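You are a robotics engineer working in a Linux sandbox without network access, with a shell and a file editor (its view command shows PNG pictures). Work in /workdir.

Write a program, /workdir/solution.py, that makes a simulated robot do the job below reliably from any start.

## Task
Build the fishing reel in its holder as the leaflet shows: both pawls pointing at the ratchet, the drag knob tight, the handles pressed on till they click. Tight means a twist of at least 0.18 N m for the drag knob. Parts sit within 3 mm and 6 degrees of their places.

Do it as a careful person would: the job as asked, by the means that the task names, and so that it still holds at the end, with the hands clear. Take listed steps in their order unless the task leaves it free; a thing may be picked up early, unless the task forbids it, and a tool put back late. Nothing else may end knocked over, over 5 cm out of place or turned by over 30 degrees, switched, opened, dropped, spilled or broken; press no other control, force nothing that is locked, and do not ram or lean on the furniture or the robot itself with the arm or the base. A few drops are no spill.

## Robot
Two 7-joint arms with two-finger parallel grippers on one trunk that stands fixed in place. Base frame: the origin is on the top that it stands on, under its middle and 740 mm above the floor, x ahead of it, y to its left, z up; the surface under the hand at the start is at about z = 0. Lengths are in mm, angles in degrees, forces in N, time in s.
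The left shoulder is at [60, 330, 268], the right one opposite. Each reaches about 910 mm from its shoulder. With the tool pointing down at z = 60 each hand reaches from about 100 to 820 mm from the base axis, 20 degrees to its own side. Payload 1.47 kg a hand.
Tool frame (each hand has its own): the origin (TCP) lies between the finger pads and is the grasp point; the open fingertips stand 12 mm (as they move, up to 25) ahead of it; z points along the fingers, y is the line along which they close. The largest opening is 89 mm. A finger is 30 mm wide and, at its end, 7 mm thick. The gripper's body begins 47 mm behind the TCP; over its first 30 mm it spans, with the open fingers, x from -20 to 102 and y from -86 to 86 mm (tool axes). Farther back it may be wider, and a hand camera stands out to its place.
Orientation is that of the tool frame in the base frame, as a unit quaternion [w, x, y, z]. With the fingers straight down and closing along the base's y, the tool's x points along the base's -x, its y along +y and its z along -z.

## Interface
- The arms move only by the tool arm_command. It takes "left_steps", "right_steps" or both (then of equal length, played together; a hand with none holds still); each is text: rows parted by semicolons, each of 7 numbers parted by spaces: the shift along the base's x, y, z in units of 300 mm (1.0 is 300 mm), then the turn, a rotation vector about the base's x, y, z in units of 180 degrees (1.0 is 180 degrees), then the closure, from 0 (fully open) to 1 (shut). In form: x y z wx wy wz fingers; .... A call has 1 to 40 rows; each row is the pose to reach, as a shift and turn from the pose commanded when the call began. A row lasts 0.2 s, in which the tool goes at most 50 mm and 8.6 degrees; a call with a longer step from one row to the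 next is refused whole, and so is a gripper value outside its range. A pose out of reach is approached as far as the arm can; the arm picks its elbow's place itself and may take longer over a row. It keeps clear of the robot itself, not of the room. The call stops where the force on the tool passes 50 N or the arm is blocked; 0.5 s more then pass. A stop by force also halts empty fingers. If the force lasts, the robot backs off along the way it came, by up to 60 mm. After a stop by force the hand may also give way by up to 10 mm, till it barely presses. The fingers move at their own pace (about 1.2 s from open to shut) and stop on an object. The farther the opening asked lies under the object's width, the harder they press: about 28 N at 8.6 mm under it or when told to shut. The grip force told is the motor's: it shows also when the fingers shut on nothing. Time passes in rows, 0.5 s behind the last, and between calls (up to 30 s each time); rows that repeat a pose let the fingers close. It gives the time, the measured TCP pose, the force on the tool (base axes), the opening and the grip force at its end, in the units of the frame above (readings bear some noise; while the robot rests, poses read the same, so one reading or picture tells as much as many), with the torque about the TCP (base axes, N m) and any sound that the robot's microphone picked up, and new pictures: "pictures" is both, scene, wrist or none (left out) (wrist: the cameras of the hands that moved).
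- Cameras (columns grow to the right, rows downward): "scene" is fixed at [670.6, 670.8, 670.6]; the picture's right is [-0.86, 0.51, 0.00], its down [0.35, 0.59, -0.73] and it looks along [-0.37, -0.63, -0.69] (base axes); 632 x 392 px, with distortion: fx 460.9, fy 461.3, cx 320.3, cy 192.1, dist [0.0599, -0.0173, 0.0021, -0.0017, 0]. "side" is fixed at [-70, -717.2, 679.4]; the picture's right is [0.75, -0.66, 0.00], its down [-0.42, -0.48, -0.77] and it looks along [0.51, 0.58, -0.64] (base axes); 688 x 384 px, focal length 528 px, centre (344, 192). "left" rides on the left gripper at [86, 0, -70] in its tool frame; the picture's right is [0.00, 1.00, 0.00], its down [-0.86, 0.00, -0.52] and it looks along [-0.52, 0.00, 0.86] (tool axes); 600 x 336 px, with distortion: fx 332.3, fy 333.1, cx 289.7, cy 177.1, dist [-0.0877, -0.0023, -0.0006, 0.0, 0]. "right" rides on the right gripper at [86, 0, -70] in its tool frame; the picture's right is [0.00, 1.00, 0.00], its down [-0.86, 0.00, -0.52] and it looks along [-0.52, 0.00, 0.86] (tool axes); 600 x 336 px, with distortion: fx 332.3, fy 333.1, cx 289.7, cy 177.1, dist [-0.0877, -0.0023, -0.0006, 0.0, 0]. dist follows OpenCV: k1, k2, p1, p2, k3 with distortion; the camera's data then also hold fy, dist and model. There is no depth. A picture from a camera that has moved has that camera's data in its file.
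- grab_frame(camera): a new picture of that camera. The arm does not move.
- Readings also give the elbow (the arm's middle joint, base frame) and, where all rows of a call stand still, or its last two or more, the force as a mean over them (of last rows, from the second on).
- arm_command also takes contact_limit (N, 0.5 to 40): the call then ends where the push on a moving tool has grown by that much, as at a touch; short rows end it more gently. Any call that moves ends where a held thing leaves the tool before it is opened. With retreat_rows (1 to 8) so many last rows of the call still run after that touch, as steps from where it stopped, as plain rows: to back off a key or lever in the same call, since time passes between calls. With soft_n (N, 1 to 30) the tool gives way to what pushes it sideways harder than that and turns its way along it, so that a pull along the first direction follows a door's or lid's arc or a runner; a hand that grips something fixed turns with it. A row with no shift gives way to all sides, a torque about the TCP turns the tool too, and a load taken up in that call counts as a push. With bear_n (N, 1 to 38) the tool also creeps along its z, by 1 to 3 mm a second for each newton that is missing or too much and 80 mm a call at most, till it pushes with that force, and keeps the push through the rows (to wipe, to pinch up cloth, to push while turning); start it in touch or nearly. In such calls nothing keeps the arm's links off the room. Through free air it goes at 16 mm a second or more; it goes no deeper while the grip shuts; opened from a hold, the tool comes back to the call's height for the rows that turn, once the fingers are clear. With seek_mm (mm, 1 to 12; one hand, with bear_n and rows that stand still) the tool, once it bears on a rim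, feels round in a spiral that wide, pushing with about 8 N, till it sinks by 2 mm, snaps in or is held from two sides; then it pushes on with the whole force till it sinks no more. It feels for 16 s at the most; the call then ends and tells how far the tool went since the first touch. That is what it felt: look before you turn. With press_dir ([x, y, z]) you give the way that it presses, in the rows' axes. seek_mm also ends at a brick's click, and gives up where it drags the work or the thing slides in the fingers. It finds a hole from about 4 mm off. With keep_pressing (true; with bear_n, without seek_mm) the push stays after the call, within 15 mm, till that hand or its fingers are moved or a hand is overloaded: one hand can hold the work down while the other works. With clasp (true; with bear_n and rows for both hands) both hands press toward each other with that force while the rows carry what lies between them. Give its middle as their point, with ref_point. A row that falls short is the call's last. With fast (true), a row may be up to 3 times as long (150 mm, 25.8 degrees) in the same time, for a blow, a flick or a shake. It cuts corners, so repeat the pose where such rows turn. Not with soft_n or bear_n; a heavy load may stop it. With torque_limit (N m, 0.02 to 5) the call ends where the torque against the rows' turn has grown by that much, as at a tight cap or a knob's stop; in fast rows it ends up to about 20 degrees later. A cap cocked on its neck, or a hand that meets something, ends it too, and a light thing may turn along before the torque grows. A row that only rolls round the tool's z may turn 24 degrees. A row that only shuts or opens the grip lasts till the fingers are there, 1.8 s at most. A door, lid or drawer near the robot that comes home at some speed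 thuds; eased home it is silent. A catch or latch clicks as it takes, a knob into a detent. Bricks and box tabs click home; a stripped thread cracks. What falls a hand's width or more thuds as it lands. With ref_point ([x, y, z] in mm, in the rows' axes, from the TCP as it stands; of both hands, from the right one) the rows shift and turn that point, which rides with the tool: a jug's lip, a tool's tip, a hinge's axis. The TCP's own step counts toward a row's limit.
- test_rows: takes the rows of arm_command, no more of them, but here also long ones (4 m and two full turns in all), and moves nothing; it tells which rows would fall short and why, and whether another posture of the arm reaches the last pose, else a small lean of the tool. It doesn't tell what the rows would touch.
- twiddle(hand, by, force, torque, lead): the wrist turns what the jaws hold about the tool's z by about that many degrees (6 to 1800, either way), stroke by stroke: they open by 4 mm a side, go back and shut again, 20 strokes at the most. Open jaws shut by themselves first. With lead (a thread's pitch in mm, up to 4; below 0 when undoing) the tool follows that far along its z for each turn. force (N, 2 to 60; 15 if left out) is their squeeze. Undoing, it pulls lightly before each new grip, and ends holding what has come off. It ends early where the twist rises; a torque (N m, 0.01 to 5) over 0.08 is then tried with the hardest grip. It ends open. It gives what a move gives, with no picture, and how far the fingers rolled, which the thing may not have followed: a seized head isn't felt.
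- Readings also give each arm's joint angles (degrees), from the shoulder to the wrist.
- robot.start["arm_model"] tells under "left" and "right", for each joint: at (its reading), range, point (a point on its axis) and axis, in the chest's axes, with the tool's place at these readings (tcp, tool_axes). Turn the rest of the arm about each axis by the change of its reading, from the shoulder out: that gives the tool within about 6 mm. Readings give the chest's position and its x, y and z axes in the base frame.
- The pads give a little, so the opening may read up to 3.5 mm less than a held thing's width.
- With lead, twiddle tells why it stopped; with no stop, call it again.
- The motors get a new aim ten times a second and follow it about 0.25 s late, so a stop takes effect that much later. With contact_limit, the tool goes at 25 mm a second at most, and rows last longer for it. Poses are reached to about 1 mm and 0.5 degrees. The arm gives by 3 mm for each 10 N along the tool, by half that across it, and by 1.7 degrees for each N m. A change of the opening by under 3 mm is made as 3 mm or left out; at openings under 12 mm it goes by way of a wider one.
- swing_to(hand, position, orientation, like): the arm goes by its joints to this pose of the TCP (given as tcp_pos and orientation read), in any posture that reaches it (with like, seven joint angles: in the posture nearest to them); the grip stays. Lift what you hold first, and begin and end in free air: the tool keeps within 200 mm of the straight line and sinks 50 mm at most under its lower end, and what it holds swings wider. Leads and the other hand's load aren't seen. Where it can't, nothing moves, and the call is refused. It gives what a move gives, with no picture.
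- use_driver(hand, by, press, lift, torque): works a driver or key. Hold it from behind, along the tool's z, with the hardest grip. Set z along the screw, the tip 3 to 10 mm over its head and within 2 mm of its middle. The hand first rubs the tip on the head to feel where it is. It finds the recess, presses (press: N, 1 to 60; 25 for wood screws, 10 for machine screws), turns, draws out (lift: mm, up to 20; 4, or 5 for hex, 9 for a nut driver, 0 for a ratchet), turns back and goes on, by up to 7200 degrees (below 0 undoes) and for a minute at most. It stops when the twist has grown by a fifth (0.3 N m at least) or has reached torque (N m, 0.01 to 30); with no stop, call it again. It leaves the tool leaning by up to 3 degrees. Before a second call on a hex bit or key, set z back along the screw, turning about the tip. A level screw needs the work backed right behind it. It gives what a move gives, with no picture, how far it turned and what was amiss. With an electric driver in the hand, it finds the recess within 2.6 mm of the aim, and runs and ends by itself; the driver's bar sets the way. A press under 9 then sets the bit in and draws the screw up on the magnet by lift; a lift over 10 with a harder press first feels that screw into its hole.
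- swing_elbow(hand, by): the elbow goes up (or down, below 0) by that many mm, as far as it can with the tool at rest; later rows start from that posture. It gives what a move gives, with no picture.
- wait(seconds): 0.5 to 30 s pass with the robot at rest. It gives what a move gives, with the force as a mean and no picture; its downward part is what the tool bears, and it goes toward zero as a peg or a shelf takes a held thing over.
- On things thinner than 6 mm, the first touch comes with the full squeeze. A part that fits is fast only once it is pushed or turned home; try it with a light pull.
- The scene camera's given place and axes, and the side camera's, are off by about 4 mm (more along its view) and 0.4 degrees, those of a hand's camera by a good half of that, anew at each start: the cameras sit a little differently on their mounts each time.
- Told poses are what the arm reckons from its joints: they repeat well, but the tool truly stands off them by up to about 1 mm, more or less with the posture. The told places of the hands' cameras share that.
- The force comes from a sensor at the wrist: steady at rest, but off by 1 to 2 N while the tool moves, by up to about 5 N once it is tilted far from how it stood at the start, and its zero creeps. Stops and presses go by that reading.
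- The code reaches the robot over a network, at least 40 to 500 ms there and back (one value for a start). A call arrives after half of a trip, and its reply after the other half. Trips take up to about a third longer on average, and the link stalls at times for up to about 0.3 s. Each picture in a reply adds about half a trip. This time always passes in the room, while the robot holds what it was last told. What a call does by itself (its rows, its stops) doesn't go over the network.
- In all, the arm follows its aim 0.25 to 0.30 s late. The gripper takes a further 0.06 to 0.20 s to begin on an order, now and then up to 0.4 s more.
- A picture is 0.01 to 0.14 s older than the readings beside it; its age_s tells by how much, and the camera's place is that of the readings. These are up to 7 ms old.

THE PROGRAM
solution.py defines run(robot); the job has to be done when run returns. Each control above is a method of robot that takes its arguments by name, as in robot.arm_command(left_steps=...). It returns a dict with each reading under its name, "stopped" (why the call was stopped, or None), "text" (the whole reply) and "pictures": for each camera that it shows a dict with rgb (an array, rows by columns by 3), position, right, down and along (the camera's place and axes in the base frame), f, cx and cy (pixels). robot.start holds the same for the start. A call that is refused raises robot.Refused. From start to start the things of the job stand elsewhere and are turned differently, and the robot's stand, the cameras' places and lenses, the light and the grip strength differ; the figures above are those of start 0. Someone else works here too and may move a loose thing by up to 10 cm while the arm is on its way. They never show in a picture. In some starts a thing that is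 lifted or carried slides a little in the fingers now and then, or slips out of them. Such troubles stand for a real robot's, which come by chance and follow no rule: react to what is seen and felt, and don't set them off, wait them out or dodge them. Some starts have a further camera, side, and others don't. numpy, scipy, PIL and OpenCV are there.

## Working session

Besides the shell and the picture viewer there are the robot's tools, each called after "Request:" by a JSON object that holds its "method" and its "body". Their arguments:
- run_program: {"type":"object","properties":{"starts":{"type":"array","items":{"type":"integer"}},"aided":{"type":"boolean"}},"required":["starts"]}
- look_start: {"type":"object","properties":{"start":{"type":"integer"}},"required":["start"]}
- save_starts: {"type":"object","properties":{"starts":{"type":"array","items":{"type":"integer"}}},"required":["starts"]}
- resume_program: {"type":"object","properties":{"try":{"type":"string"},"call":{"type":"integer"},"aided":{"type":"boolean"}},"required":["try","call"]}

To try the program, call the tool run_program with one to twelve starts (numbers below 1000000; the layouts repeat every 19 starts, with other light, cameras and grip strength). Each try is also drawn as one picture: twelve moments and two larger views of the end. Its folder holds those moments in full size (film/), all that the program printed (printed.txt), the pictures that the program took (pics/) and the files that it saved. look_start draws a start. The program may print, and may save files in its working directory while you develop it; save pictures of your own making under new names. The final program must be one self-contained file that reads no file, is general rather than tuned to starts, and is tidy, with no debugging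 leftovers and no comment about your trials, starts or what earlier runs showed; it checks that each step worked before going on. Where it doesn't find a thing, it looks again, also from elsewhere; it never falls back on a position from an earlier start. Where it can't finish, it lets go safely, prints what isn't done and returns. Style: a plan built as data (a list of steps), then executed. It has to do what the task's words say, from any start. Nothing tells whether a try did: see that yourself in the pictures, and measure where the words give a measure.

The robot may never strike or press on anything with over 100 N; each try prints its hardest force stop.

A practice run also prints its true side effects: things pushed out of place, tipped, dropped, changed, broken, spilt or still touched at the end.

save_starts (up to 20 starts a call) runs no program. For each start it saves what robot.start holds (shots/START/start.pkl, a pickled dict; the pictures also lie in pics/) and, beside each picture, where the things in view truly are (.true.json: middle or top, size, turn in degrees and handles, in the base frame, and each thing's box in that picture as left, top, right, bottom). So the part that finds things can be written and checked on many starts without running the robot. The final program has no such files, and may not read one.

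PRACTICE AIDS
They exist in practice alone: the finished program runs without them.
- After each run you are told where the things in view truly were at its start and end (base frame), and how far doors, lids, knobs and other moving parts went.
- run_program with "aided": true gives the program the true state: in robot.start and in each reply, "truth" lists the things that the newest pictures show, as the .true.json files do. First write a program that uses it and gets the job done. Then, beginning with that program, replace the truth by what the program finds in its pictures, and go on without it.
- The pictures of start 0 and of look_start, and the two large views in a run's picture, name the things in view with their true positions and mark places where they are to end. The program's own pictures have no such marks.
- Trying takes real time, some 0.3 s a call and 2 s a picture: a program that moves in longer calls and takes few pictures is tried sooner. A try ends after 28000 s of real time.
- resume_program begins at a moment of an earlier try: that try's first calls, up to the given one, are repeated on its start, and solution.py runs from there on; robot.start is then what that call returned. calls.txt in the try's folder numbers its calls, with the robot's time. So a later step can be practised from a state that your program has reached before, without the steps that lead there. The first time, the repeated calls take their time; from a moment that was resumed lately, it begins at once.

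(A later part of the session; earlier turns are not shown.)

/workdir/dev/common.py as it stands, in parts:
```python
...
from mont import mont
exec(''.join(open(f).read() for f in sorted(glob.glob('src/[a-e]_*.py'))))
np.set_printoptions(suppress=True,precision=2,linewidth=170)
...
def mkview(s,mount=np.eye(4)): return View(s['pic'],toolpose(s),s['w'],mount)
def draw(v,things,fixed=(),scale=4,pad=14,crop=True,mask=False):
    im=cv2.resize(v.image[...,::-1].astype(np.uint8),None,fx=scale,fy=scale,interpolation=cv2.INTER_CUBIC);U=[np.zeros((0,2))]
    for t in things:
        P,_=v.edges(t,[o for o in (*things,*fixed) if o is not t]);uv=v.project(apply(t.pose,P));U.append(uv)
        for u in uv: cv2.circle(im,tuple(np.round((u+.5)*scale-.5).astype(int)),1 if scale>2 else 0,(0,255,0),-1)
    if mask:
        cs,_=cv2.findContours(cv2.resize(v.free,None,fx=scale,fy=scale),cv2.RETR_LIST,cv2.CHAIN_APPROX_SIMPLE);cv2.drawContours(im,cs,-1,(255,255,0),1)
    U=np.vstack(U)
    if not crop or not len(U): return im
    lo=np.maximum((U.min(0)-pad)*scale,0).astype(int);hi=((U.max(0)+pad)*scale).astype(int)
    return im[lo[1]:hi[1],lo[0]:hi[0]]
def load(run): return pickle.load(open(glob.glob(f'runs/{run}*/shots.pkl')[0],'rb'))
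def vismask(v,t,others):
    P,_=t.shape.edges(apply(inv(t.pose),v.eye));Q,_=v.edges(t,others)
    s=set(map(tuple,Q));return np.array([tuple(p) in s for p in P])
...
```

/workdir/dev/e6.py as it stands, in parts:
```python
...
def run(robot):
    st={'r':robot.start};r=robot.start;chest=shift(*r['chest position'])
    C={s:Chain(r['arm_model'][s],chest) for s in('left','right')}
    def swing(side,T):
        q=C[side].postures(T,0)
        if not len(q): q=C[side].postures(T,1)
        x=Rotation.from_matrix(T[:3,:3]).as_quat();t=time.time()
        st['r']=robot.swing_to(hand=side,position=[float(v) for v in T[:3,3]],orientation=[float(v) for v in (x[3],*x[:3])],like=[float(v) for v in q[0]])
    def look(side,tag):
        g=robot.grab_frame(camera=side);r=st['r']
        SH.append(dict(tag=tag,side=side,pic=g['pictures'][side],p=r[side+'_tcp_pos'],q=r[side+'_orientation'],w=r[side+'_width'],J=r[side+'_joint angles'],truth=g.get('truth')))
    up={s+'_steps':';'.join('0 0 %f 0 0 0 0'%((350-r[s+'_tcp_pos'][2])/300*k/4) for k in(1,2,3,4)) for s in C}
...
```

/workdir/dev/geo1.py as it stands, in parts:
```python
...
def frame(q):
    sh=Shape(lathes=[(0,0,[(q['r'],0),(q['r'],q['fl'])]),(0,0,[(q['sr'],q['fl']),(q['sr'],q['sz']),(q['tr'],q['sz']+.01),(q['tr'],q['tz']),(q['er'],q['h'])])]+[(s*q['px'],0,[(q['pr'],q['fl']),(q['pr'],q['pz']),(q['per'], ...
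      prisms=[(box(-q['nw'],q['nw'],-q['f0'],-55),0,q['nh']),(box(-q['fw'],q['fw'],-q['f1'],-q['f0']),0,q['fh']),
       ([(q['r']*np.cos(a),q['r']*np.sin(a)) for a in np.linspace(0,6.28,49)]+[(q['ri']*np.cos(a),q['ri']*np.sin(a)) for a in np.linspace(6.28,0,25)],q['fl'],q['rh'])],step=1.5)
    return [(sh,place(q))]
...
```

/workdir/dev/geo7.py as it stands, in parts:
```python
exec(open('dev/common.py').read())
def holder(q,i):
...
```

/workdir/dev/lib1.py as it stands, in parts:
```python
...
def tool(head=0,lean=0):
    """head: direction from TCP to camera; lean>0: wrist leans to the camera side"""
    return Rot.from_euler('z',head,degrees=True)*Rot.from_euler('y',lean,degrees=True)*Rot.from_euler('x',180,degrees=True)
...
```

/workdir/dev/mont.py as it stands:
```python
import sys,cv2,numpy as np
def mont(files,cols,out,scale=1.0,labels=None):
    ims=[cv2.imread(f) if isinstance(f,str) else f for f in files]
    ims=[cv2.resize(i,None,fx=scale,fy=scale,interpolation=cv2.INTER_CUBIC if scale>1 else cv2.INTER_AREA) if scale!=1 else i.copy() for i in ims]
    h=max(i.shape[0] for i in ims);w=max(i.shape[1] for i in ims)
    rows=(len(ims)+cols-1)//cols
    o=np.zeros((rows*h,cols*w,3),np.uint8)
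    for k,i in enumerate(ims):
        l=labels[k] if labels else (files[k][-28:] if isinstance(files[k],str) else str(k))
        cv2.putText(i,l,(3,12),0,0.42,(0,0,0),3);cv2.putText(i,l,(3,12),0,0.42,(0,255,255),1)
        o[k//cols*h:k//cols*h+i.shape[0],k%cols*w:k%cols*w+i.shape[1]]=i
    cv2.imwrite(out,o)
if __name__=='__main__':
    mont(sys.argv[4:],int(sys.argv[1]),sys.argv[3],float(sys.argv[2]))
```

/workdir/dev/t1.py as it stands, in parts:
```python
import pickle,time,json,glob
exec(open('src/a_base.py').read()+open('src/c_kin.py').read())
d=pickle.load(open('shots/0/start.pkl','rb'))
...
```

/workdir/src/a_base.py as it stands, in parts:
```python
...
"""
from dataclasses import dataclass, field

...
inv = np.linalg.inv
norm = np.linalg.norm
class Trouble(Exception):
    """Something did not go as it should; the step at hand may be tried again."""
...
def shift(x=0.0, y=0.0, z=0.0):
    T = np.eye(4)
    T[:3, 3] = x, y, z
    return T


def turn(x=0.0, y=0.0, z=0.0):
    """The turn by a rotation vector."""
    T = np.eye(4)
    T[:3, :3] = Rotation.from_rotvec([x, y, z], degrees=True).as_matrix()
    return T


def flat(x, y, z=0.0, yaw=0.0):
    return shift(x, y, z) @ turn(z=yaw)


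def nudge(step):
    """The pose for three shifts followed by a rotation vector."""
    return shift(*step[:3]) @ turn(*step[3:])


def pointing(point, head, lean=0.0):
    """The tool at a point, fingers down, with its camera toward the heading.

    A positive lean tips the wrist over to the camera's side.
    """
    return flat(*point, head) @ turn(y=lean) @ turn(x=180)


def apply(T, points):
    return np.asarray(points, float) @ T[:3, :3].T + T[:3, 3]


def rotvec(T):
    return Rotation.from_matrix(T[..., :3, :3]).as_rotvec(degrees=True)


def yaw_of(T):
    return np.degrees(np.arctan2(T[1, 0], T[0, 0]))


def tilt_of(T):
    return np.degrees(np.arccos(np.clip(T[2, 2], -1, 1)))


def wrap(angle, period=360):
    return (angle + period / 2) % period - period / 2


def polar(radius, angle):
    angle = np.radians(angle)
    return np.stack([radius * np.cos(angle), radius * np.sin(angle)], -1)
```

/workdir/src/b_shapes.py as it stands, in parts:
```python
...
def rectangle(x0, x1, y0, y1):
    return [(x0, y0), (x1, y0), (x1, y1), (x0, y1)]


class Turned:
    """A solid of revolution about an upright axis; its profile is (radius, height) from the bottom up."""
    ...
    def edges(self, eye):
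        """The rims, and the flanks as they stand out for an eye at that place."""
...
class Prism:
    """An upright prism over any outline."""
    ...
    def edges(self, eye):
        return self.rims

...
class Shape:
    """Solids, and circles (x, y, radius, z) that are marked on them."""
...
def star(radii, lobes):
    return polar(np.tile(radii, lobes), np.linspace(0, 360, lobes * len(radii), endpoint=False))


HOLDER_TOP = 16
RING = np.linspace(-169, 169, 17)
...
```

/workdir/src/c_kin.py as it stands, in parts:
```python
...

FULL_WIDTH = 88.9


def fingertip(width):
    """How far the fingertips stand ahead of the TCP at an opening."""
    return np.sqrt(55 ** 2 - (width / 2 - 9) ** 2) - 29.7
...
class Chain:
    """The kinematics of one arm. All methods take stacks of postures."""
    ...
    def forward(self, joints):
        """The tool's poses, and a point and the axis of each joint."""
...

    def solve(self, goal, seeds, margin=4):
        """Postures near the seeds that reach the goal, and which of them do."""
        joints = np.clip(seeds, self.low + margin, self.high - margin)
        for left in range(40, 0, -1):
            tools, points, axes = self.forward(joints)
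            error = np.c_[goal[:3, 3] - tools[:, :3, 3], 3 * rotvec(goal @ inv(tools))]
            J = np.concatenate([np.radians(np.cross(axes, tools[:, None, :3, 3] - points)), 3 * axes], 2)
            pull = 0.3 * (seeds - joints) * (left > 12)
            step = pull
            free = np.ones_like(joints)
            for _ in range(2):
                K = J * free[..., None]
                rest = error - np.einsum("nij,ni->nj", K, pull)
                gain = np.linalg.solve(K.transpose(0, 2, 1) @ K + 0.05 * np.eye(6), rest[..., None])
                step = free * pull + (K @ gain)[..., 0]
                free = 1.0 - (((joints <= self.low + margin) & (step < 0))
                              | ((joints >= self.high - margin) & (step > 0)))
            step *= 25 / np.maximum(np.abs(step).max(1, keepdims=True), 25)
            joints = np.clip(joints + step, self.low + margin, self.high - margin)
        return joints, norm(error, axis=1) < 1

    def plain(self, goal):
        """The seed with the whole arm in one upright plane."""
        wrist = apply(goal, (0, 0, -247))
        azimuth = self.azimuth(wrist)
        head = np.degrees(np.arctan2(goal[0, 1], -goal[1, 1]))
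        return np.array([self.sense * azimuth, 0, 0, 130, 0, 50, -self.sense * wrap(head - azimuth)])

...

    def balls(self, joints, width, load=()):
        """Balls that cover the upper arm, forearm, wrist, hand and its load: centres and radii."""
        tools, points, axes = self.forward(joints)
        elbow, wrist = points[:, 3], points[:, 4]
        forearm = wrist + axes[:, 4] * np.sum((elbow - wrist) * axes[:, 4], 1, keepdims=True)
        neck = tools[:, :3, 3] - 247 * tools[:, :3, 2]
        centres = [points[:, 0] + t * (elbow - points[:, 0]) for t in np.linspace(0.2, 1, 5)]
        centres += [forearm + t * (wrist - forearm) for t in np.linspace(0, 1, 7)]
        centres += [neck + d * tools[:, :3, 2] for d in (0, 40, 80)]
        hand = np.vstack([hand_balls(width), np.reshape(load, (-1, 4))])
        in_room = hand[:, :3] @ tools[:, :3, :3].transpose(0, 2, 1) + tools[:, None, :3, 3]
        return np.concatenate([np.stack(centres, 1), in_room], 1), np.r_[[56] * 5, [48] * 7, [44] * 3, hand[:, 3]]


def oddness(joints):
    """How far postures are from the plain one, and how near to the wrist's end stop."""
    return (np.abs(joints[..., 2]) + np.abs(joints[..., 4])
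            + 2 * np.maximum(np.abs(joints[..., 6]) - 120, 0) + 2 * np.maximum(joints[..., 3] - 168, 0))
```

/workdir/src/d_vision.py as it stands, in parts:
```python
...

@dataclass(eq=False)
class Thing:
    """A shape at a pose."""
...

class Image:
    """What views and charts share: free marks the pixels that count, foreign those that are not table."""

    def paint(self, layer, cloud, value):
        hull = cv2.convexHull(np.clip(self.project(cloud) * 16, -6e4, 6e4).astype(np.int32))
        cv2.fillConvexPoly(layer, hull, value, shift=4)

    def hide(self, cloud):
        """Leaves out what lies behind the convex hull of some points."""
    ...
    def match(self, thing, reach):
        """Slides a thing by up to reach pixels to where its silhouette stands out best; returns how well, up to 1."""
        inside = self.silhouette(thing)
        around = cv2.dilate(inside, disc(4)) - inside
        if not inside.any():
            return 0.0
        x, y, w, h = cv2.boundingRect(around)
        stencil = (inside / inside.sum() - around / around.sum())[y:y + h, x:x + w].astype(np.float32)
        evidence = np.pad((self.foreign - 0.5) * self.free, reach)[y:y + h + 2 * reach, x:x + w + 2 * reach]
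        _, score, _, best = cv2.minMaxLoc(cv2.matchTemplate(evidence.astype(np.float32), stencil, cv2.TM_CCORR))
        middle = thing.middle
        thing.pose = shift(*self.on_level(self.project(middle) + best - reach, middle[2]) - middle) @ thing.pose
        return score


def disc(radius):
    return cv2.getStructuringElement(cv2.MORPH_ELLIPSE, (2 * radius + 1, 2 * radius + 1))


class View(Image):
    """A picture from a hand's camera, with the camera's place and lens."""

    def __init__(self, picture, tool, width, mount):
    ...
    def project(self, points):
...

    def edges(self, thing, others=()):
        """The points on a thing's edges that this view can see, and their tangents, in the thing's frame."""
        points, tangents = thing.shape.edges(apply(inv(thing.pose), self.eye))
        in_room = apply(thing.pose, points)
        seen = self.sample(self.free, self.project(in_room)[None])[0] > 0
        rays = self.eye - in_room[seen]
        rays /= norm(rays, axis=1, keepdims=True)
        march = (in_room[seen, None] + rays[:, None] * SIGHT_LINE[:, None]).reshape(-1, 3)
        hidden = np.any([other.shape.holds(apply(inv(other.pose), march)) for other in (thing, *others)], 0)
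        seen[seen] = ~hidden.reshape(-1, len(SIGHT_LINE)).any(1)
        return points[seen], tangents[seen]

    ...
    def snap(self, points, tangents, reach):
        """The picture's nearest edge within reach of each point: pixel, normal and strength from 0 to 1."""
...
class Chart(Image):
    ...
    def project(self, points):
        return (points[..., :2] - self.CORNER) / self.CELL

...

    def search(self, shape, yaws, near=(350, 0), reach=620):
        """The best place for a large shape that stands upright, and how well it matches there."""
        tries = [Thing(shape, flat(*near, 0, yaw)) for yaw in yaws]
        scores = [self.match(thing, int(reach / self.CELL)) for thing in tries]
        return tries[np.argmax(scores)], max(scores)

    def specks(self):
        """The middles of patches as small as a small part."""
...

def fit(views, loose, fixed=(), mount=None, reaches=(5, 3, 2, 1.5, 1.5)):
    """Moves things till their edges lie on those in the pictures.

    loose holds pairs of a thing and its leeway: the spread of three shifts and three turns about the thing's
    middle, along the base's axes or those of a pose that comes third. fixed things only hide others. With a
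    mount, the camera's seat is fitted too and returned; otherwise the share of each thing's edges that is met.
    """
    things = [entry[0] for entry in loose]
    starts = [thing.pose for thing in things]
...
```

```bash
cd /workdir && python3 - <<'E'
s=open('src/b_shapes.py').read()
s=s[:s.index('HOLDER_TOP = 16')]+'''def arc(inner, outer):
    """The outline of the holder's ring, which is open toward -x."""
    angles = np.linspace(-169, 169, 17)
    return np.vstack([polar(outer, angles), polar(inner, angles[::-1])])


@dataclass(frozen=True, eq=False)
class Kind:
    """A sort of thing: its shape, how it can lie, and how it is gripped when it stands upright."""
    name: str
    shape: Shape
    period: int = 0                     # it looks the same after this turn; 0 if it is round
    width: float = 0.0                  # between the fingers
    tips: float = 0.0                   # the fingertips' height over its bottom
    heads: range = range(0, 360, 15)    # the hand's headings on it
    tilts: tuple = (0,)                 # the tilts at which it comes to rest

    def rests(self, step):
        """Its poses at rest on the table with its middle over the origin: a list of turns for each tilt."""
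        for tilt in self.tilts:
            pose = turn(y=tilt) @ shift(*-self.shape.middle)
            pose = shift(z=-apply(pose, self.shape.cloud)[:, 2].min()) @ pose
            yield [turn(z=yaw) @ pose for yaw in range(0, 360 if tilt % 180 else self.period or 1, step)]


HOLDER = Kind("holder", Shape(
    Prism(rectangle(-94.35, 79.3, -84.35, 84.35), 0, 15),
    Prism(arc(59.6, 66.8), 16, 24), Prism(arc(56.55, 60.6), 16, 20),
    marks=[(x, y, 4.3, 17.1) for x in (-81.75, 66.7) for y in (-71.75, 71.75)]), period=360)
LEAFLET = Kind("leaflet", Shape(
    *[Prism(rectangle(z / 2 - 96.5, 96.5, -210, 210), z, z + 33) for z in range(0, 264, 33)]), period=360)
BOARD = Kind("peg board", Shape(
    Prism(rectangle(-65, 65, -28, 28), 0, 10),
    *[Turned([(3.5, 10), (3.5, 24)], (x, 0)) for x in (-35, 35)]), period=180)
STRANGER = Kind("thing not yet known", Shape(Turned([(20, 0), (20, 32)])))

FRAME = Kind("frame", Shape(
    Turned([(55, 0), (55, 16)], bore=52), Turned([(52, 0), (52, 4)]),
    Turned([(5, 4), (5, 61.5), (4.1, 62.5), (4.1, 71), (3, 73)], smooth=(2, 3)),
    *[Turned([(2, 4), (2, 16.5), (1.5, 18)], (x, 0), smooth=(1,)) for x in (-32.5, 32.5)],
    Prism(rectangle(-8, 8, -75, -55), 4, 14.5), Prism(rectangle(-32, 32, -83, -75), 6, 25)),
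    period=360, width=10, tips=35)
RATCHET = Kind("ratchet", Shape(
    Turned([(14.6, 0), (14.6, 6.5)], bore=5.3), Turned([(11, 6.5), (11, 13)], bore=5.3)),
    width=22, tips=7.5)
PAWL = Kind("pawl", Shape(
    Turned([(7, 0), (7, 12)], bore=2.75), Prism([(5, -4.8), (15, -0.9), (15, 0.9), (5, 4.8)], 0, 6)),
    period=360, width=14, tips=3, heads=range(0, 360, 180))
CORK = Kind("cork washer", Shape(Turned([(18, 0), (18, 5)], bore=5.4)), width=36, tips=-0.5)
SPOOL = Kind("spool", Shape(
    Turned([(51, 0), (51, 3)]), Turned([(36, 3), (36, 22)]), Turned([(51, 22), (51, 25)]),
    Turned([(12, 25), (12, 35)], bore=5.4),
    *[Turned([(2.9, 25), (2.9, 35), (1.9, 37)], (x, 0), smooth=(1,)) for x in (-40, 40)],
    marks=[(*polar(29, angle), 6.3, 25) for angle in range(30, 360, 60)]),
    period=180, width=24, tips=26.5)
BRASS = Kind("brass washer", Shape(Turned([(13, 0), (13, 4)], bore=5.4)), width=26, tips=-1)
KNOB = Kind("drag knob", Shape(
    Turned([(11, 0), (11, 4)], bore=4.2), Prism(star([16.1, 15.3, 13.4, 15.3], 8), 4, 16), marks=[(0, 0, 4.2, 16)]),
    period=45, width=31, tips=5, heads=range(22, 360, 45))
HANDLE = Kind("handle", Shape(
    Turned([(7.4, 0), (7.5, 14), (8.5, 22), (6, 26)], smooth=(1,)), marks=[(0, 0, 3, 0)]),
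    width=17, tips=10, tilts=(0, 88))

SMALL = (RATCHET, PAWL, CORK, BRASS, KNOB, HANDLE)
PEGS = [shift(x, 0, 20) for x in (-35, 35)]


@dataclass(eq=False)
class Thing:
    """One thing of a kind, at a pose."""
    kind: Kind
    pose: np.ndarray

    @property
    def shape(self):
        return self.kind.shape

    @property
    def middle(self):
        return apply(self.pose, self.shape.middle)

    def gap(self, points):
        return self.shape.gap(apply(inv(self.pose), points))


'''
open('src/b_shapes.py','w').write(s)

s=open('src/d_vision.py').read()
a=s.index('@dataclass(eq=False)\nclass Thing');b=s.index('class Image')
s=s[:a]+s[b:]
s=s.replace('''    def search(self, shape, yaws, near=(350, 0), reach=620):
        """The best place for a large shape that stands upright, and how well it matches there."""
        tries = [Thing(shape, flat(*near, 0, yaw)) for yaw in yaws]
        scores = [self.match(thing, int(reach / self.CELL)) for thing in tries]
        return tries[np.argmax(scores)], max(scores)

''','')
s=s.replace('''        return score


def disc''','''        return score

    def search(self, kind, poses, reach):
        """A thing of the kind, slid from one of the poses to where it matches best, and how well it does."""
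        tries = [Thing(kind, pose) for pose in poses]
        scores = [self.match(thing, reach) for thing in tries]
        return tries[np.argmax(scores)], max(scores)


def disc''')
a=s.index('def fit(')
s=s[:a]+'''def fit(views, group, leeway, fixed=(), axes=np.eye(4), reaches=(5, 3, 2, 1.5, 1.5), mount=False):
    """Moves a group of things as one till their edges lie on those in the pictures; returns the share that does.

    leeway is the spread of three shifts and three turns along the axes, about the first thing's middle.
    Fixed things only hide others. With mount, the camera's seat on the hand is fitted too.
    """
    starts, eyes = [thing.pose for thing in group], [view.pose for view in views]
    pivot = shift(*group[0].middle - axes[:3, 3]) @ axes
    leeway = np.r_[leeway, np.repeat([3, 0.3], 3) * mount]
    active = np.flatnonzero(leeway)
    state = np.zeros(12)

    def misses(values):
        for thing, start in zip(group, starts):
            thing.pose = pivot @ nudge(values[:6]) @ inv(pivot) @ start
        for view, eye in zip(views, eyes):
            view.pose = eye @ nudge(values[6:])
        return np.concatenate([np.sum((view.project(apply(thing.pose, points)) - pixels) * normals, 1)
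                               for view, thing, points, pixels, normals, _ in matches])

    for reach in reaches:
        matches = []
        for view in views:
            for thing in group:
                points, tangents = view.edges(thing, {*group, *fixed})
                if len(points):
                    found = view.snap(apply(thing.pose, points), tangents @ thing.pose[:3, :3].T, reach)
                    matches.append((view, thing, points, *found))
        if not matches:
            return 0.0
        strength = np.concatenate([match[5] for match in matches])
        miss = misses(state)
        J = np.array([(misses(state + 0.01 * np.eye(12)[i]) - miss) / 0.01 for i in active]).T
        prior, step = leeway[active] ** -2.0, np.zeros(len(active))
        for _ in range(8):
            weight = strength / (1 + ((miss + J @ step) / (0.25 * reach)) ** 2)
            step = np.linalg.solve(J.T @ (J * weight[:, None]) + np.diag(prior),
                                   -J.T @ (weight * miss) - prior * state[active])
        state[active] += step
        met = strength * np.exp(-0.5 * (misses(state) / 0.7) ** 2)
    return met.sum() / max(len(met), 20)


'''
s=s.replace('''    def edges(self, thing, others=()):
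        """The points on a thing's edges that this view can see, and their tangents, in the thing's frame."""''','''    def edges(self, thing, solids):
        """The points on a thing's edges that no solids hide from this view, and their tangents, in its frame."""''')
s=s.replace("for other in (thing, *others)], 0)","for other in solids], 0)")
open('src/d_vision.py','w').write(s)

s=open('src/c_kin.py').read()
a=s.index('    def solve(');b=s.index('        joints = np.clip(seeds')
s=s[:a]+'''    def solve(self, goals, seeds, margin=4):
        """Postures near the seeds that reach the goals, and which of them do."""
'''+s[b:]
s=s.replace("np.c_[goal[:3, 3] - tools[:, :3, 3], 3 * rotvec(goal @ inv(tools))]","np.c_[goals[:, :3, 3] - tools[:, :3, 3], 3 * rotvec(goals @ inv(tools))]")
s=s.replace("for left in range(40, 0, -1):","for left in range(30, 0, -1):").replace("(left > 12)","(left > 10)")
a=s.index('    def plain(');b=s.index('    def balls(')
s=s[:a]+'''    def seeds(self, goal, swivel):
        """The posture with the whole arm in one upright plane, or postures with the elbow swung round from it."""
        azimuth = self.azimuth(apply(goal, WRIST))
        roll = -self.sense * wrap(heading_of(goal) - azimuth)
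        plain = np.array([[self.sense * azimuth, 0, 0, 130, 0, 50, roll]])
        return plain + SWIVELS if swivel else plain

'''+s[b:]
s=s.replace("neck = tools[:, :3, 3] - 247 * tools[:, :3, 2]","neck = tools[:, :3, 3] + tools[:, :3, :3] @ WRIST")
s=s.replace("FULL_WIDTH = 88.9\n","""FULL_WIDTH = 88.9
WRIST = np.array([0, 0, -247])
SWIVELS = np.array([(a - b / 2, up, b, 20, c, 0, 0) for a in (-45, 0, 45) for up in (-50, 30)
                    for b in (-80, 0, 80) for c in (-90, 0, 90)])
""")
s=s.rstrip()+'\n\n\n'
open('src/c_kin.py','w').write(s)
s=open('src/a_base.py').read()
s=s.replace('''def tilt_of(T):''','''def heading_of(tool):
    return np.degrees(np.arctan2(tool[0, 1], -tool[1, 1]))


def tilt_of(T):''').replace("from dataclasses import dataclass, field","from dataclasses import dataclass")
open('src/a_base.py','w').write(s)
s=open('dev/common.py').read()
s=s.replace("v.edges(t,[o for o in (*things,*fixed) if o is not t])","v.edges(t,[*things,*fixed])").replace("v.edges(t,others)","v.edges(t,[t,*others])").replace("src/[a-e]_*.py","src/[a-y]_*.py")
s+="def note(*a,**k): pass\n"
open('dev/common.py','w').write(s)
E
grep -n "r0\|knob" dev/geo4.py | head -5; python3 - <<'E'
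import os;os.chdir('/workdir')
exec(open('dev/common.py').read())
S=load('007');M=nudge(pickle.load(open('dev/M2.pkl','rb'))['3R'])
V=[mkview(s,M) for s in S[13:19]]
print([t for t in S[13]['truth'] if 'knob' in t['name']])
t=Thing(KNOB,flat(475,-219,0,-41));print(fit(V,[t],[2,2,.3,0,0,20]),t.pose[:3,3],yaw_of(t.pose))
mont([draw(v,[t],scale=6) for v in V],3,'dev/a.png')
E
```

```text
7:def knob(q):
9:    r=np.tile([q['r0'],q['r1'],q['r2'],q['r1']],8)
15:    A=np.linspace(0,2*np.pi,40,endpoint=False);r=np.tile([q['r0'],q['r1']],20)
19:    return [(Shape(lathes=[(0,0,[(q['r0'],0),(q['r1'],q['z1']),(q['r2'],q['z2']),(q['r3'],q['h'])])],rings=[(0,0,q['hr'],0)],step=1),T)]
32:go(P(S3,'drag knob'),knob,dict(x=475,y=-219,yaw=-41,r0=16,r1=15,r2=13.5,z0=0,h=16,hr=4),M['3R'],4)
[{'name': 'drag knob', 'centre': [475.0, -219.0, 8.0], 'size': [32.0, 32.0, 16.0], 'yaw': -41.0, 'tilt': 0, 'foot_top_z': [0.0, 16.0]}]
0.21157775081225597 [ 474.71 -219.1     0.36] -37.35432374485149
```

View /workdir/dev/a.png

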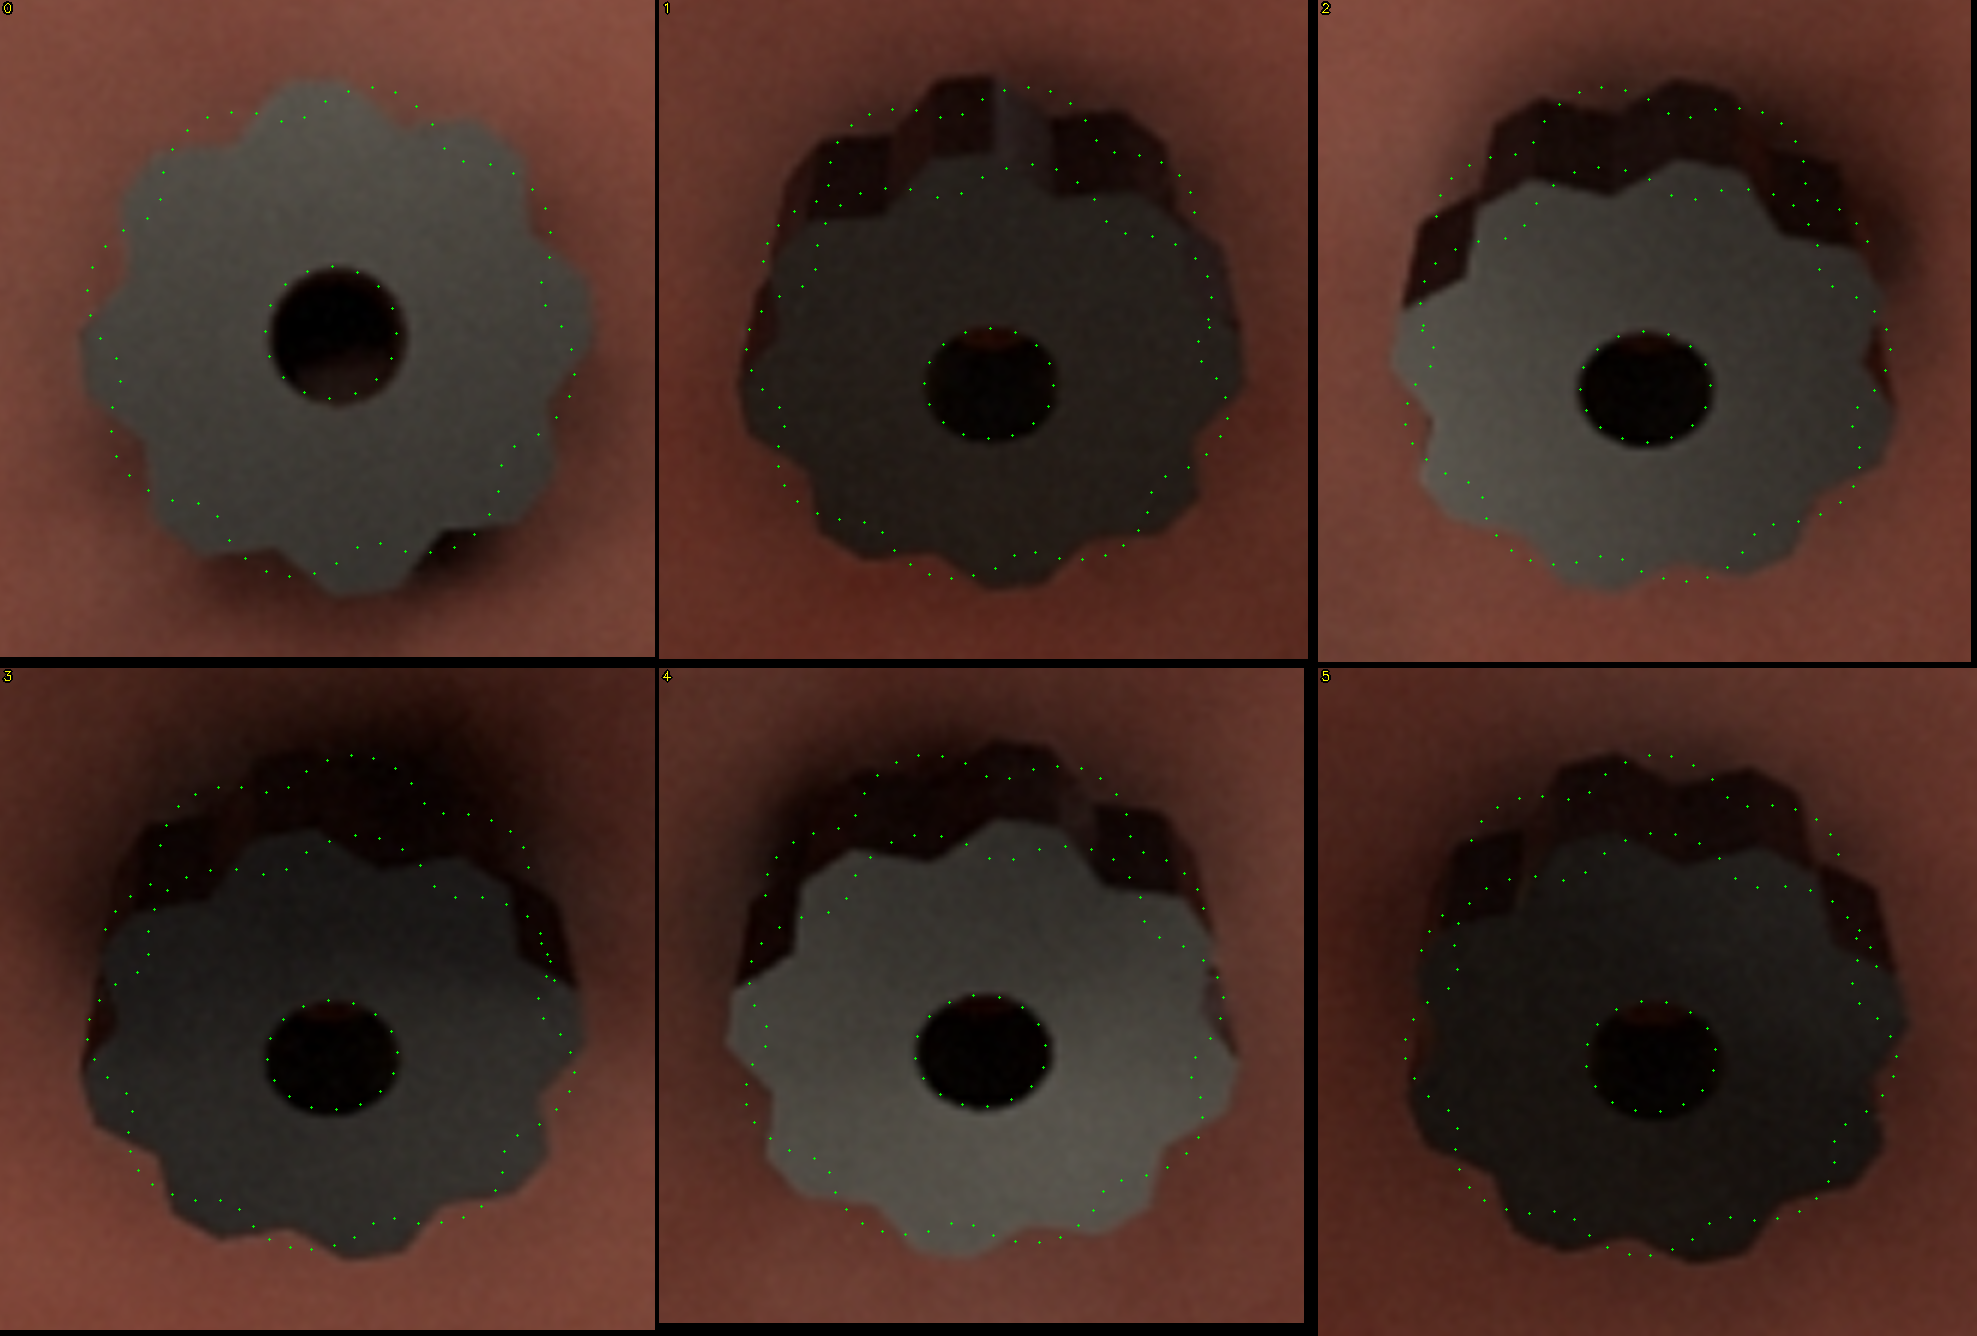

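```bash
cd /workdir && sed -i 's/star(\[16.1, 15.3, 13.4, 15.3\], 8)/star([13.4, 15.3, 16.1, 15.3], 8)/; s/heads=range(22, 360, 45)/heads=range(0, 360, 45)/' src/b_shapes.py && cat > src/e_arm.py <<'E'
# ---------------------------------------------------------------- the room and the arms

CARRY = 110     # height at which fingertips and loads pass over all that lies on the table
CAMERA = np.array([86.0, 0.0, -70.0])
SIGHT = np.array([-0.517, 0.0, 0.856])
TRUNK = Kind("trunk", Shape(Turned([(62, 0), (62, 120)]), Turned([(45, 120), (45, 600)], (-15, 0))))
COLUMN = Kind("arm's column", Shape(Turned([(68, 0), (68, 15)]), Turned([(56, 15), (56, 330)])))
WALL = Kind("wall", Shape(Prism(rectangle(0, 20, -800, 800), 0, 900)))


class Room:
    """What is known to stand about: the robot's fixed parts, the things on the table and the reel so far."""

    def __init__(self):
        self.body = [Thing(TRUNK, np.eye(4))]
        self.furniture = []
        self.loose = []
        self.reel = []
        self.chart = None

    @property
    def things(self):
        return self.body + self.furniture + self.loose + self.reel

    def gap(self, centres, radii, skip=()):
        """The least gap between each set of balls and the things."""
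        gaps = [thing.gap(centres) - radii for thing in self.things if thing not in skip]
        return np.min(gaps + [np.where(radii > 10, centres[..., 2] - radii, np.inf)], (0, 2))

    def free_spots(self, near, skip):
        """Places on the table with bare top all round, nearest first and well apart."""
        bare = cv2.distanceTransform((self.chart.free * (self.chart.foreign < 0.5)).astype(np.uint8), cv2.DIST_L2, 5)
        spots = np.array([(x, y, 0.0) for x in range(200, 560, 20) for y in range(-440, 441, 20)])
        column, row = self.chart.project(spots).astype(int).T
        room = np.minimum(bare[row, column] * self.chart.CELL, self.gap(spots[:, None], np.zeros(1), [skip]))
        chosen = []
        for spot in sorted(spots[room > skip.shape.radius + 35], key=lambda spot: norm(spot - near)):
            if all(norm(spot - other) > 70 for other in chosen):
                chosen.append(spot)
        return chosen[:6]


class Arm:
    """One arm with its gripper and camera."""

    def __init__(self, robot, side, readings, room):
        self.robot, self.side, self.readings, self.room = robot, side, readings, room
        chest = shift(*readings["chest position"])
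        chest[:3, :3] = np.transpose(readings["chest axes"])
        self.chain = Chain(readings["arm_model"][side], chest)
        self.outward = np.sign(self.chain.shoulder[1])
        self.column = Thing(COLUMN, shift(*self.chain.shoulder[:2]))
        self.home = pointing((150, 570 * self.outward, 330), 0)
        self.other = None
        self.aim = self.tool
        self.opening = FULL_WIDTH
        self.mount = np.eye(4)
        self.load = None
        self.in_hand = None
        self.refused = []
        room.body.append(self.column)

    def read(self, name):
        return np.array(self.readings[f"{self.side}_{name}"], float)

    @property
    def tool(self):
        T = shift(*self.read("tcp_pos"))
        T[:3, :3] = Rotation.from_quat(np.roll(self.read("orientation"), -1)).as_matrix()
        return T

    def look(self):
        picture = self.robot.grab_frame(camera=self.side)["pictures"][self.side]
        return View(picture, self.tool, float(self.read("width")), self.mount)

    def take_reply(self, reply):
        """Notes the readings and returns why the call was stopped, if it was."""
        self.readings.update(reply)
        if reply["stopped"]:
            self.aim[:3, 3] = self.tool[:3, 3]
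        if self.load:
            self.load.pose = self.tool @ self.in_hand
            if self.read("width") < self.load.kind.width - 5:
                lost, self.load = self.load, None
                raise Trouble(f"the {lost.kind.name} slipped out of the fingers")
        return reply["stopped"]

    def rows(self, way, spin, count, **options):
        """Shifts and turns the tool evenly, in so many rows; returns why it was stopped, if it was."""
        calls = int(np.ceil(count / 40))
        count = int(np.ceil(count / calls))
        step = np.r_[way, spin] / calls
        text = "; ".join(" ".join(f"{value:.6f}" for value in (*step * (i + 1) / count / np.repeat([300, 180], 3),
                                                                 1 - self.opening / FULL_WIDTH)) for i in range(count))
        for _ in range(calls):
            reply = self.robot.arm_command(**{f"{self.side}_steps": text}, **options)
            self.aim = shift(*self.aim[:3, 3] + step[:3]) @ turn(*step[3:]) @ shift(*-self.aim[:3, 3]) @ self.aim
            if self.take_reply(reply):
                return reply["stopped"]
        return None

    def slide(self, pose, pace=15, **options):
        """Goes straight to a pose close by, at most pace mm a row; returns why it was stopped, if it was."""
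        way, spin = pose[:3, 3] - self.aim[:3, 3], rotvec(pose @ inv(self.aim))
        return self.rows(way, spin, np.ceil(max(norm(way) / pace, norm(spin) / 6, 1)), **options)

    def grip(self, opening):
        self.opening = min(opening, FULL_WIDTH)
        self.rows(np.zeros(3), np.zeros(3), 1)

    def headroom(self, tool):
        """How far the tool has to rise from a pose till fingertips and load are at carrying height."""
        points = [(x, 0, 25) for x in (-15, 15)]
        if self.load:
            points = np.vstack([points, apply(self.in_hand, self.load.shape.cloud)])
        return max(CARRY - apply(tool, points)[:, 2].min(), 0)

    def rise(self):
        if self.headroom(self.aim) > 3 and self.slide(shift(z=self.headroom(self.aim)) @ self.aim):
            raise Trouble("the hand was held back as it rose")

    def gap(self, joints, width, load=(), skip=()):
        """The least gap between the arm and the room or the other arm, for each posture."""
        centres, radii = self.chain.balls(joints, width, load)
        others, sizes = self.other.chain.balls(self.other.parked[None], FULL_WIDTH)
        between = norm(centres[:, :, None] - others[:, :15], axis=3) - radii[:, None] - sizes[:15]
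        return np.min([self.room.gap(centres[:, 5:], radii[5:], skip), between.min((1, 2)),
                       self.room.gap(centres[:, :5], radii[:5], [self.column])], 0)

    @property
    def parked(self):
        return self.chain.solve(self.home[None], self.chain.seeds(self.home, False))[0][0]

    def postures(self, tools, width, skip=(), swivel=False):
        """For each tool pose, the best posture at carrying height over it, and a cost: inf where none is clear."""
        seeds = np.array([self.chain.seeds(tool, swivel) for tool in tools])
        rises = np.repeat([self.headroom(tool) for tool in tools], seeds.shape[1])
        joints, goals = seeds.reshape(-1, 7), np.repeat(tools, seeds.shape[1], 0)
        gaps = np.full(len(joints), 100.0)
        for _ in range(3):
            alive = np.flatnonzero(gaps > 0)
            if len(alive):
                joints[alive], reached = self.chain.solve(goals[alive], joints[alive])
                gaps[alive] = np.minimum(gaps[alive], np.where(reached, self.gap(joints[alive], width, skip=skip), -1))
                goals[:, 2, 3] += rises / 2
        costs = np.where(gaps > 0, oddness(joints) + 1500 / (np.abs(gaps) + 10), np.inf)
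        for posture in self.refused:
            costs += 300 * (np.abs(joints - posture).max(1) < 35)
        costs = costs.reshape(len(tools), -1)
        return joints.reshape(seeds.shape)[np.arange(len(tools)), costs.argmin(1)], costs.min(1)

    def drawn_in(self, joints):
        """A high posture near the shoulder, turned as the given one is."""
        return np.r_[joints[0] + joints[2] / 2, -25, 0, 125, 0, 80, joints[6]]

    def route(self, goal):
        """Postures on a clear way to the goal."""
        start = self.read("joint angles")
        load = np.zeros((0, 4))
        if self.load:
            load = np.insert(apply(self.in_hand, self.load.shape.cloud[::4]), 3, 4, axis=1)
        ends = self.gap(np.array([start, goal]), self.opening, load)
        near, far = self.drawn_in(start), self.drawn_in(goal)
        for stops in ([goal], [near, goal], [far, goal], [near, far, goal]):
            path = np.vstack([np.linspace(a, b, 30) for a, b in zip([start] + stops, stops)])
            if self.gap(path, self.opening, load).min() > min(ends.min() - 2, 12):
                return stops
        self.refused.append(goal)
        raise Trouble("there is no clear way for the arm")

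    def swing(self, joints, pose=None, splits=2):
        """Goes by the joints to a posture, in two halves if the robot finds no way."""
        pose = self.chain.forward(joints[None])[0][0] if pose is None else pose
        quaternion = np.roll(Rotation.from_matrix(pose[:3, :3]).as_quat(), 1)
        try:
            reply = self.robot.swing_to(hand=self.side, position=pose[:3, 3].tolist(),
                                        orientation=quaternion.tolist(), like=joints.tolist())
        except self.robot.Refused as refusal:
            note("refused", self.side, self.read("joint angles"), joints, refusal)
            if not splits:
                self.refused.append(joints)
                raise Trouble(f"the arm cannot go there: {refusal}") from refusal
            self.swing((self.read("joint angles") + joints) / 2, None, splits - 1)
            self.swing(joints, pose, splits - 1)
            return
        self.aim = pose.copy()
        if self.take_reply(reply):
            self.aim = self.tool
            raise Trouble(f"the arm was stopped on its way: {reply['stopped']}")

    def go(self, tool, joints=None):
        """Goes to a tool pose, or to carrying height over it, with the other arm out of the way."""
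        if tool is not self.home:
            self.other.park()
        pose = shift(z=self.headroom(tool)) @ tool
        if joints is None:
            (joints,), (cost,) = self.postures([pose], self.opening)
            if cost == np.inf:
                raise Trouble("a pose is out of the arm's reach")
        joints = self.chain.solve(pose[None], joints[None])[0][0]
        self.rise()
        for stop in self.route(joints)[:-1]:
            self.swing(stop)
        self.swing(joints, pose)

    def park(self):
        if norm(self.aim[:3, 3] - self.home[:3, 3]) > 20:
            self.go(self.home, self.parked)


def eyeing(point, distance, head, lean):
    """The tool's pose from which its camera has a point at that distance, a little above the picture's middle."""
    tool = pointing((0, 0, 0), head, lean)
    return shift(*point - apply(tool, CAMERA + distance * (SIGHT + (0.1, 0, 0.06)))) @ tool


E
python3 - <<'E'
import os;os.chdir('/workdir')
exec(open('dev/common.py').read())
st=pickle.load(open('shots/0/start.pkl','rb'));print(st.keys());print(st['chest axes'],st['arm_model']['left']['range'])
room=Room();A=[Arm(None,s,st,room) for s in('left','right')];A[0].other,A[1].other=A[1],A[0]
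for a in A:
    print(a.parked,a.chain.forward(a.drawn_in(np.zeros(7))[None])[0][0])
    t0=time.time();print(a.postures([pointing((375,-50,50),h) for h in range(0,360,30)],30),time.time()-t0)
    T=a.chain.forward(np.array([[30,0,40,125,0,80,0.]]))[0][0];print(a.chain.azimuth(T[:3,3]))
E
```

```text
dict_keys(['stopped', 'text', 'clock', 'left_tcp_pos', 'left_orientation', 'left_ft_force', 'left_wrist_torque', 'left_width', 'left_grip_force', 'left_joint angles', 'left_elbow', 'right_tcp_pos', 'right_orientation', 'right_ft_force', 'right_wrist_torque', 'right_width', 'right_grip_force', 'right_joint angles', 'right_elbow', 'chest position', 'chest axes', 'pictures', 'arm_model'])
[[1.0, -0.0004, 0.0], [0.0004, 1.0, 0.0], [0.0, 0.0, 1.0]] [[-175.0, 175.0], [-116.0, 118.0], [-175.0, 175.0], [-3.0, 181.0], [-175.0, 175.0], [-95.0, 178.0], [-175.0, 175.0]]
[-69.46 -43.92  -0.   136.61   0.    87.32 -69.44] [[  1.    -0.     0.   410.55]
 [ -0.    -1.     0.   329.93]
 [  0.    -0.    -1.   325.79]
 [  0.     0.     0.     1.  ]]
(array([[  50.34,   10.92,   -0.01,  119.67,   -0.  ,   49.42,   50.35],
       [  50.34,   10.92,   -0.01,  119.66,   -0.  ,   49.43,   80.35],
       [  50.34,   10.92,   -0.01,  119.66,   -0.  ,   49.43,  110.35],
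       [  50.34,   10.92,   -0.01,  119.67,   -0.  ,   49.42,  140.35],
       [  50.33,   10.91,   -0.01,  119.67,   -0.  ,   49.42,  170.35],
       [  50.33,   10.91,   -0.01,  119.68,   -0.  ,   49.42, -159.65],
       [  50.33,   10.91,   -0.01,  119.68,   -0.  ,   49.42, -129.65],
       [  50.34,   10.91,   -0.01,  119.68,   -0.  ,   49.42,  -99.65],
       [  50.34,   10.91,   -0.01,  119.68,   -0.  ,   49.42,  -69.65],
       [  50.34,   10.91,   -0.01,  119.68,   -0.  ,   49.42,  -39.65],
       [  50.34,   10.91,   -0.01,  119.68,   -0.  ,   49.42,   -9.64],
       [  50.34,   10.91,   -0.01,  119.67,   -0.  ,   49.42,   20.36]]), array([ 17.66,  17.66,  17.66,  58.36, 118.35,  96.97,  36.97,  17.66,  17.66,  17.66,  17.66,  17.66])) 0.07311463356018066
-69.99774955659709
[-69.38 -43.91   0.   136.59   0.    87.32 -69.4 ] [[   1.     -0.      0.    410.27]
 [  -0.     -1.      0.   -330.22]
 [   0.     -0.     -1.    325.68]
 [   0.      0.      0.      1.  ]]
(array([[  41.64,   -1.58,    0.01,  135.25,   -0.  ,   46.34,   41.63],
       [  41.64,   -1.59,    0.01,  135.25,   -0.  ,   46.34,   11.63],
       [  41.63,   -1.59,    0.01,  135.26,   -0.  ,   46.33,  -18.37],
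       [  41.63,   -1.6 ,    0.01,  135.26,   -0.  ,   46.33,  -48.38],
       [  41.63,   -1.6 ,    0.01,  135.26,   -0.  ,   46.33,  -78.38],
       [  41.63,   -1.59,    0.01,  135.26,   -0.  ,   46.33, -108.39],
       [  41.63,   -1.59,    0.01,  135.25,   -0.  ,   46.34, -138.39],
       [  41.62,   -1.58,    0.01,  135.25,   -0.  ,   46.34, -168.39],
       [  41.63,   -1.58,    0.01,  135.24,   -0.  ,   46.34,  161.61],
       [  41.63,   -1.57,    0.01,  135.24,   -0.  ,   46.34,  131.62],
       [  41.63,   -1.57,    0.01,  135.24,   -0.  ,   46.34,  101.62],
       [  41.63,   -1.58,    0.01,  135.24,   -0.  ,   46.34,   71.62]]), array([ 17.66,  17.66,  17.66,  17.66,  17.66,  17.66,  54.43, 114.43, 100.88,  40.89,  17.66,  17.66])) 0.06991291046142578
69.9682539193483
```

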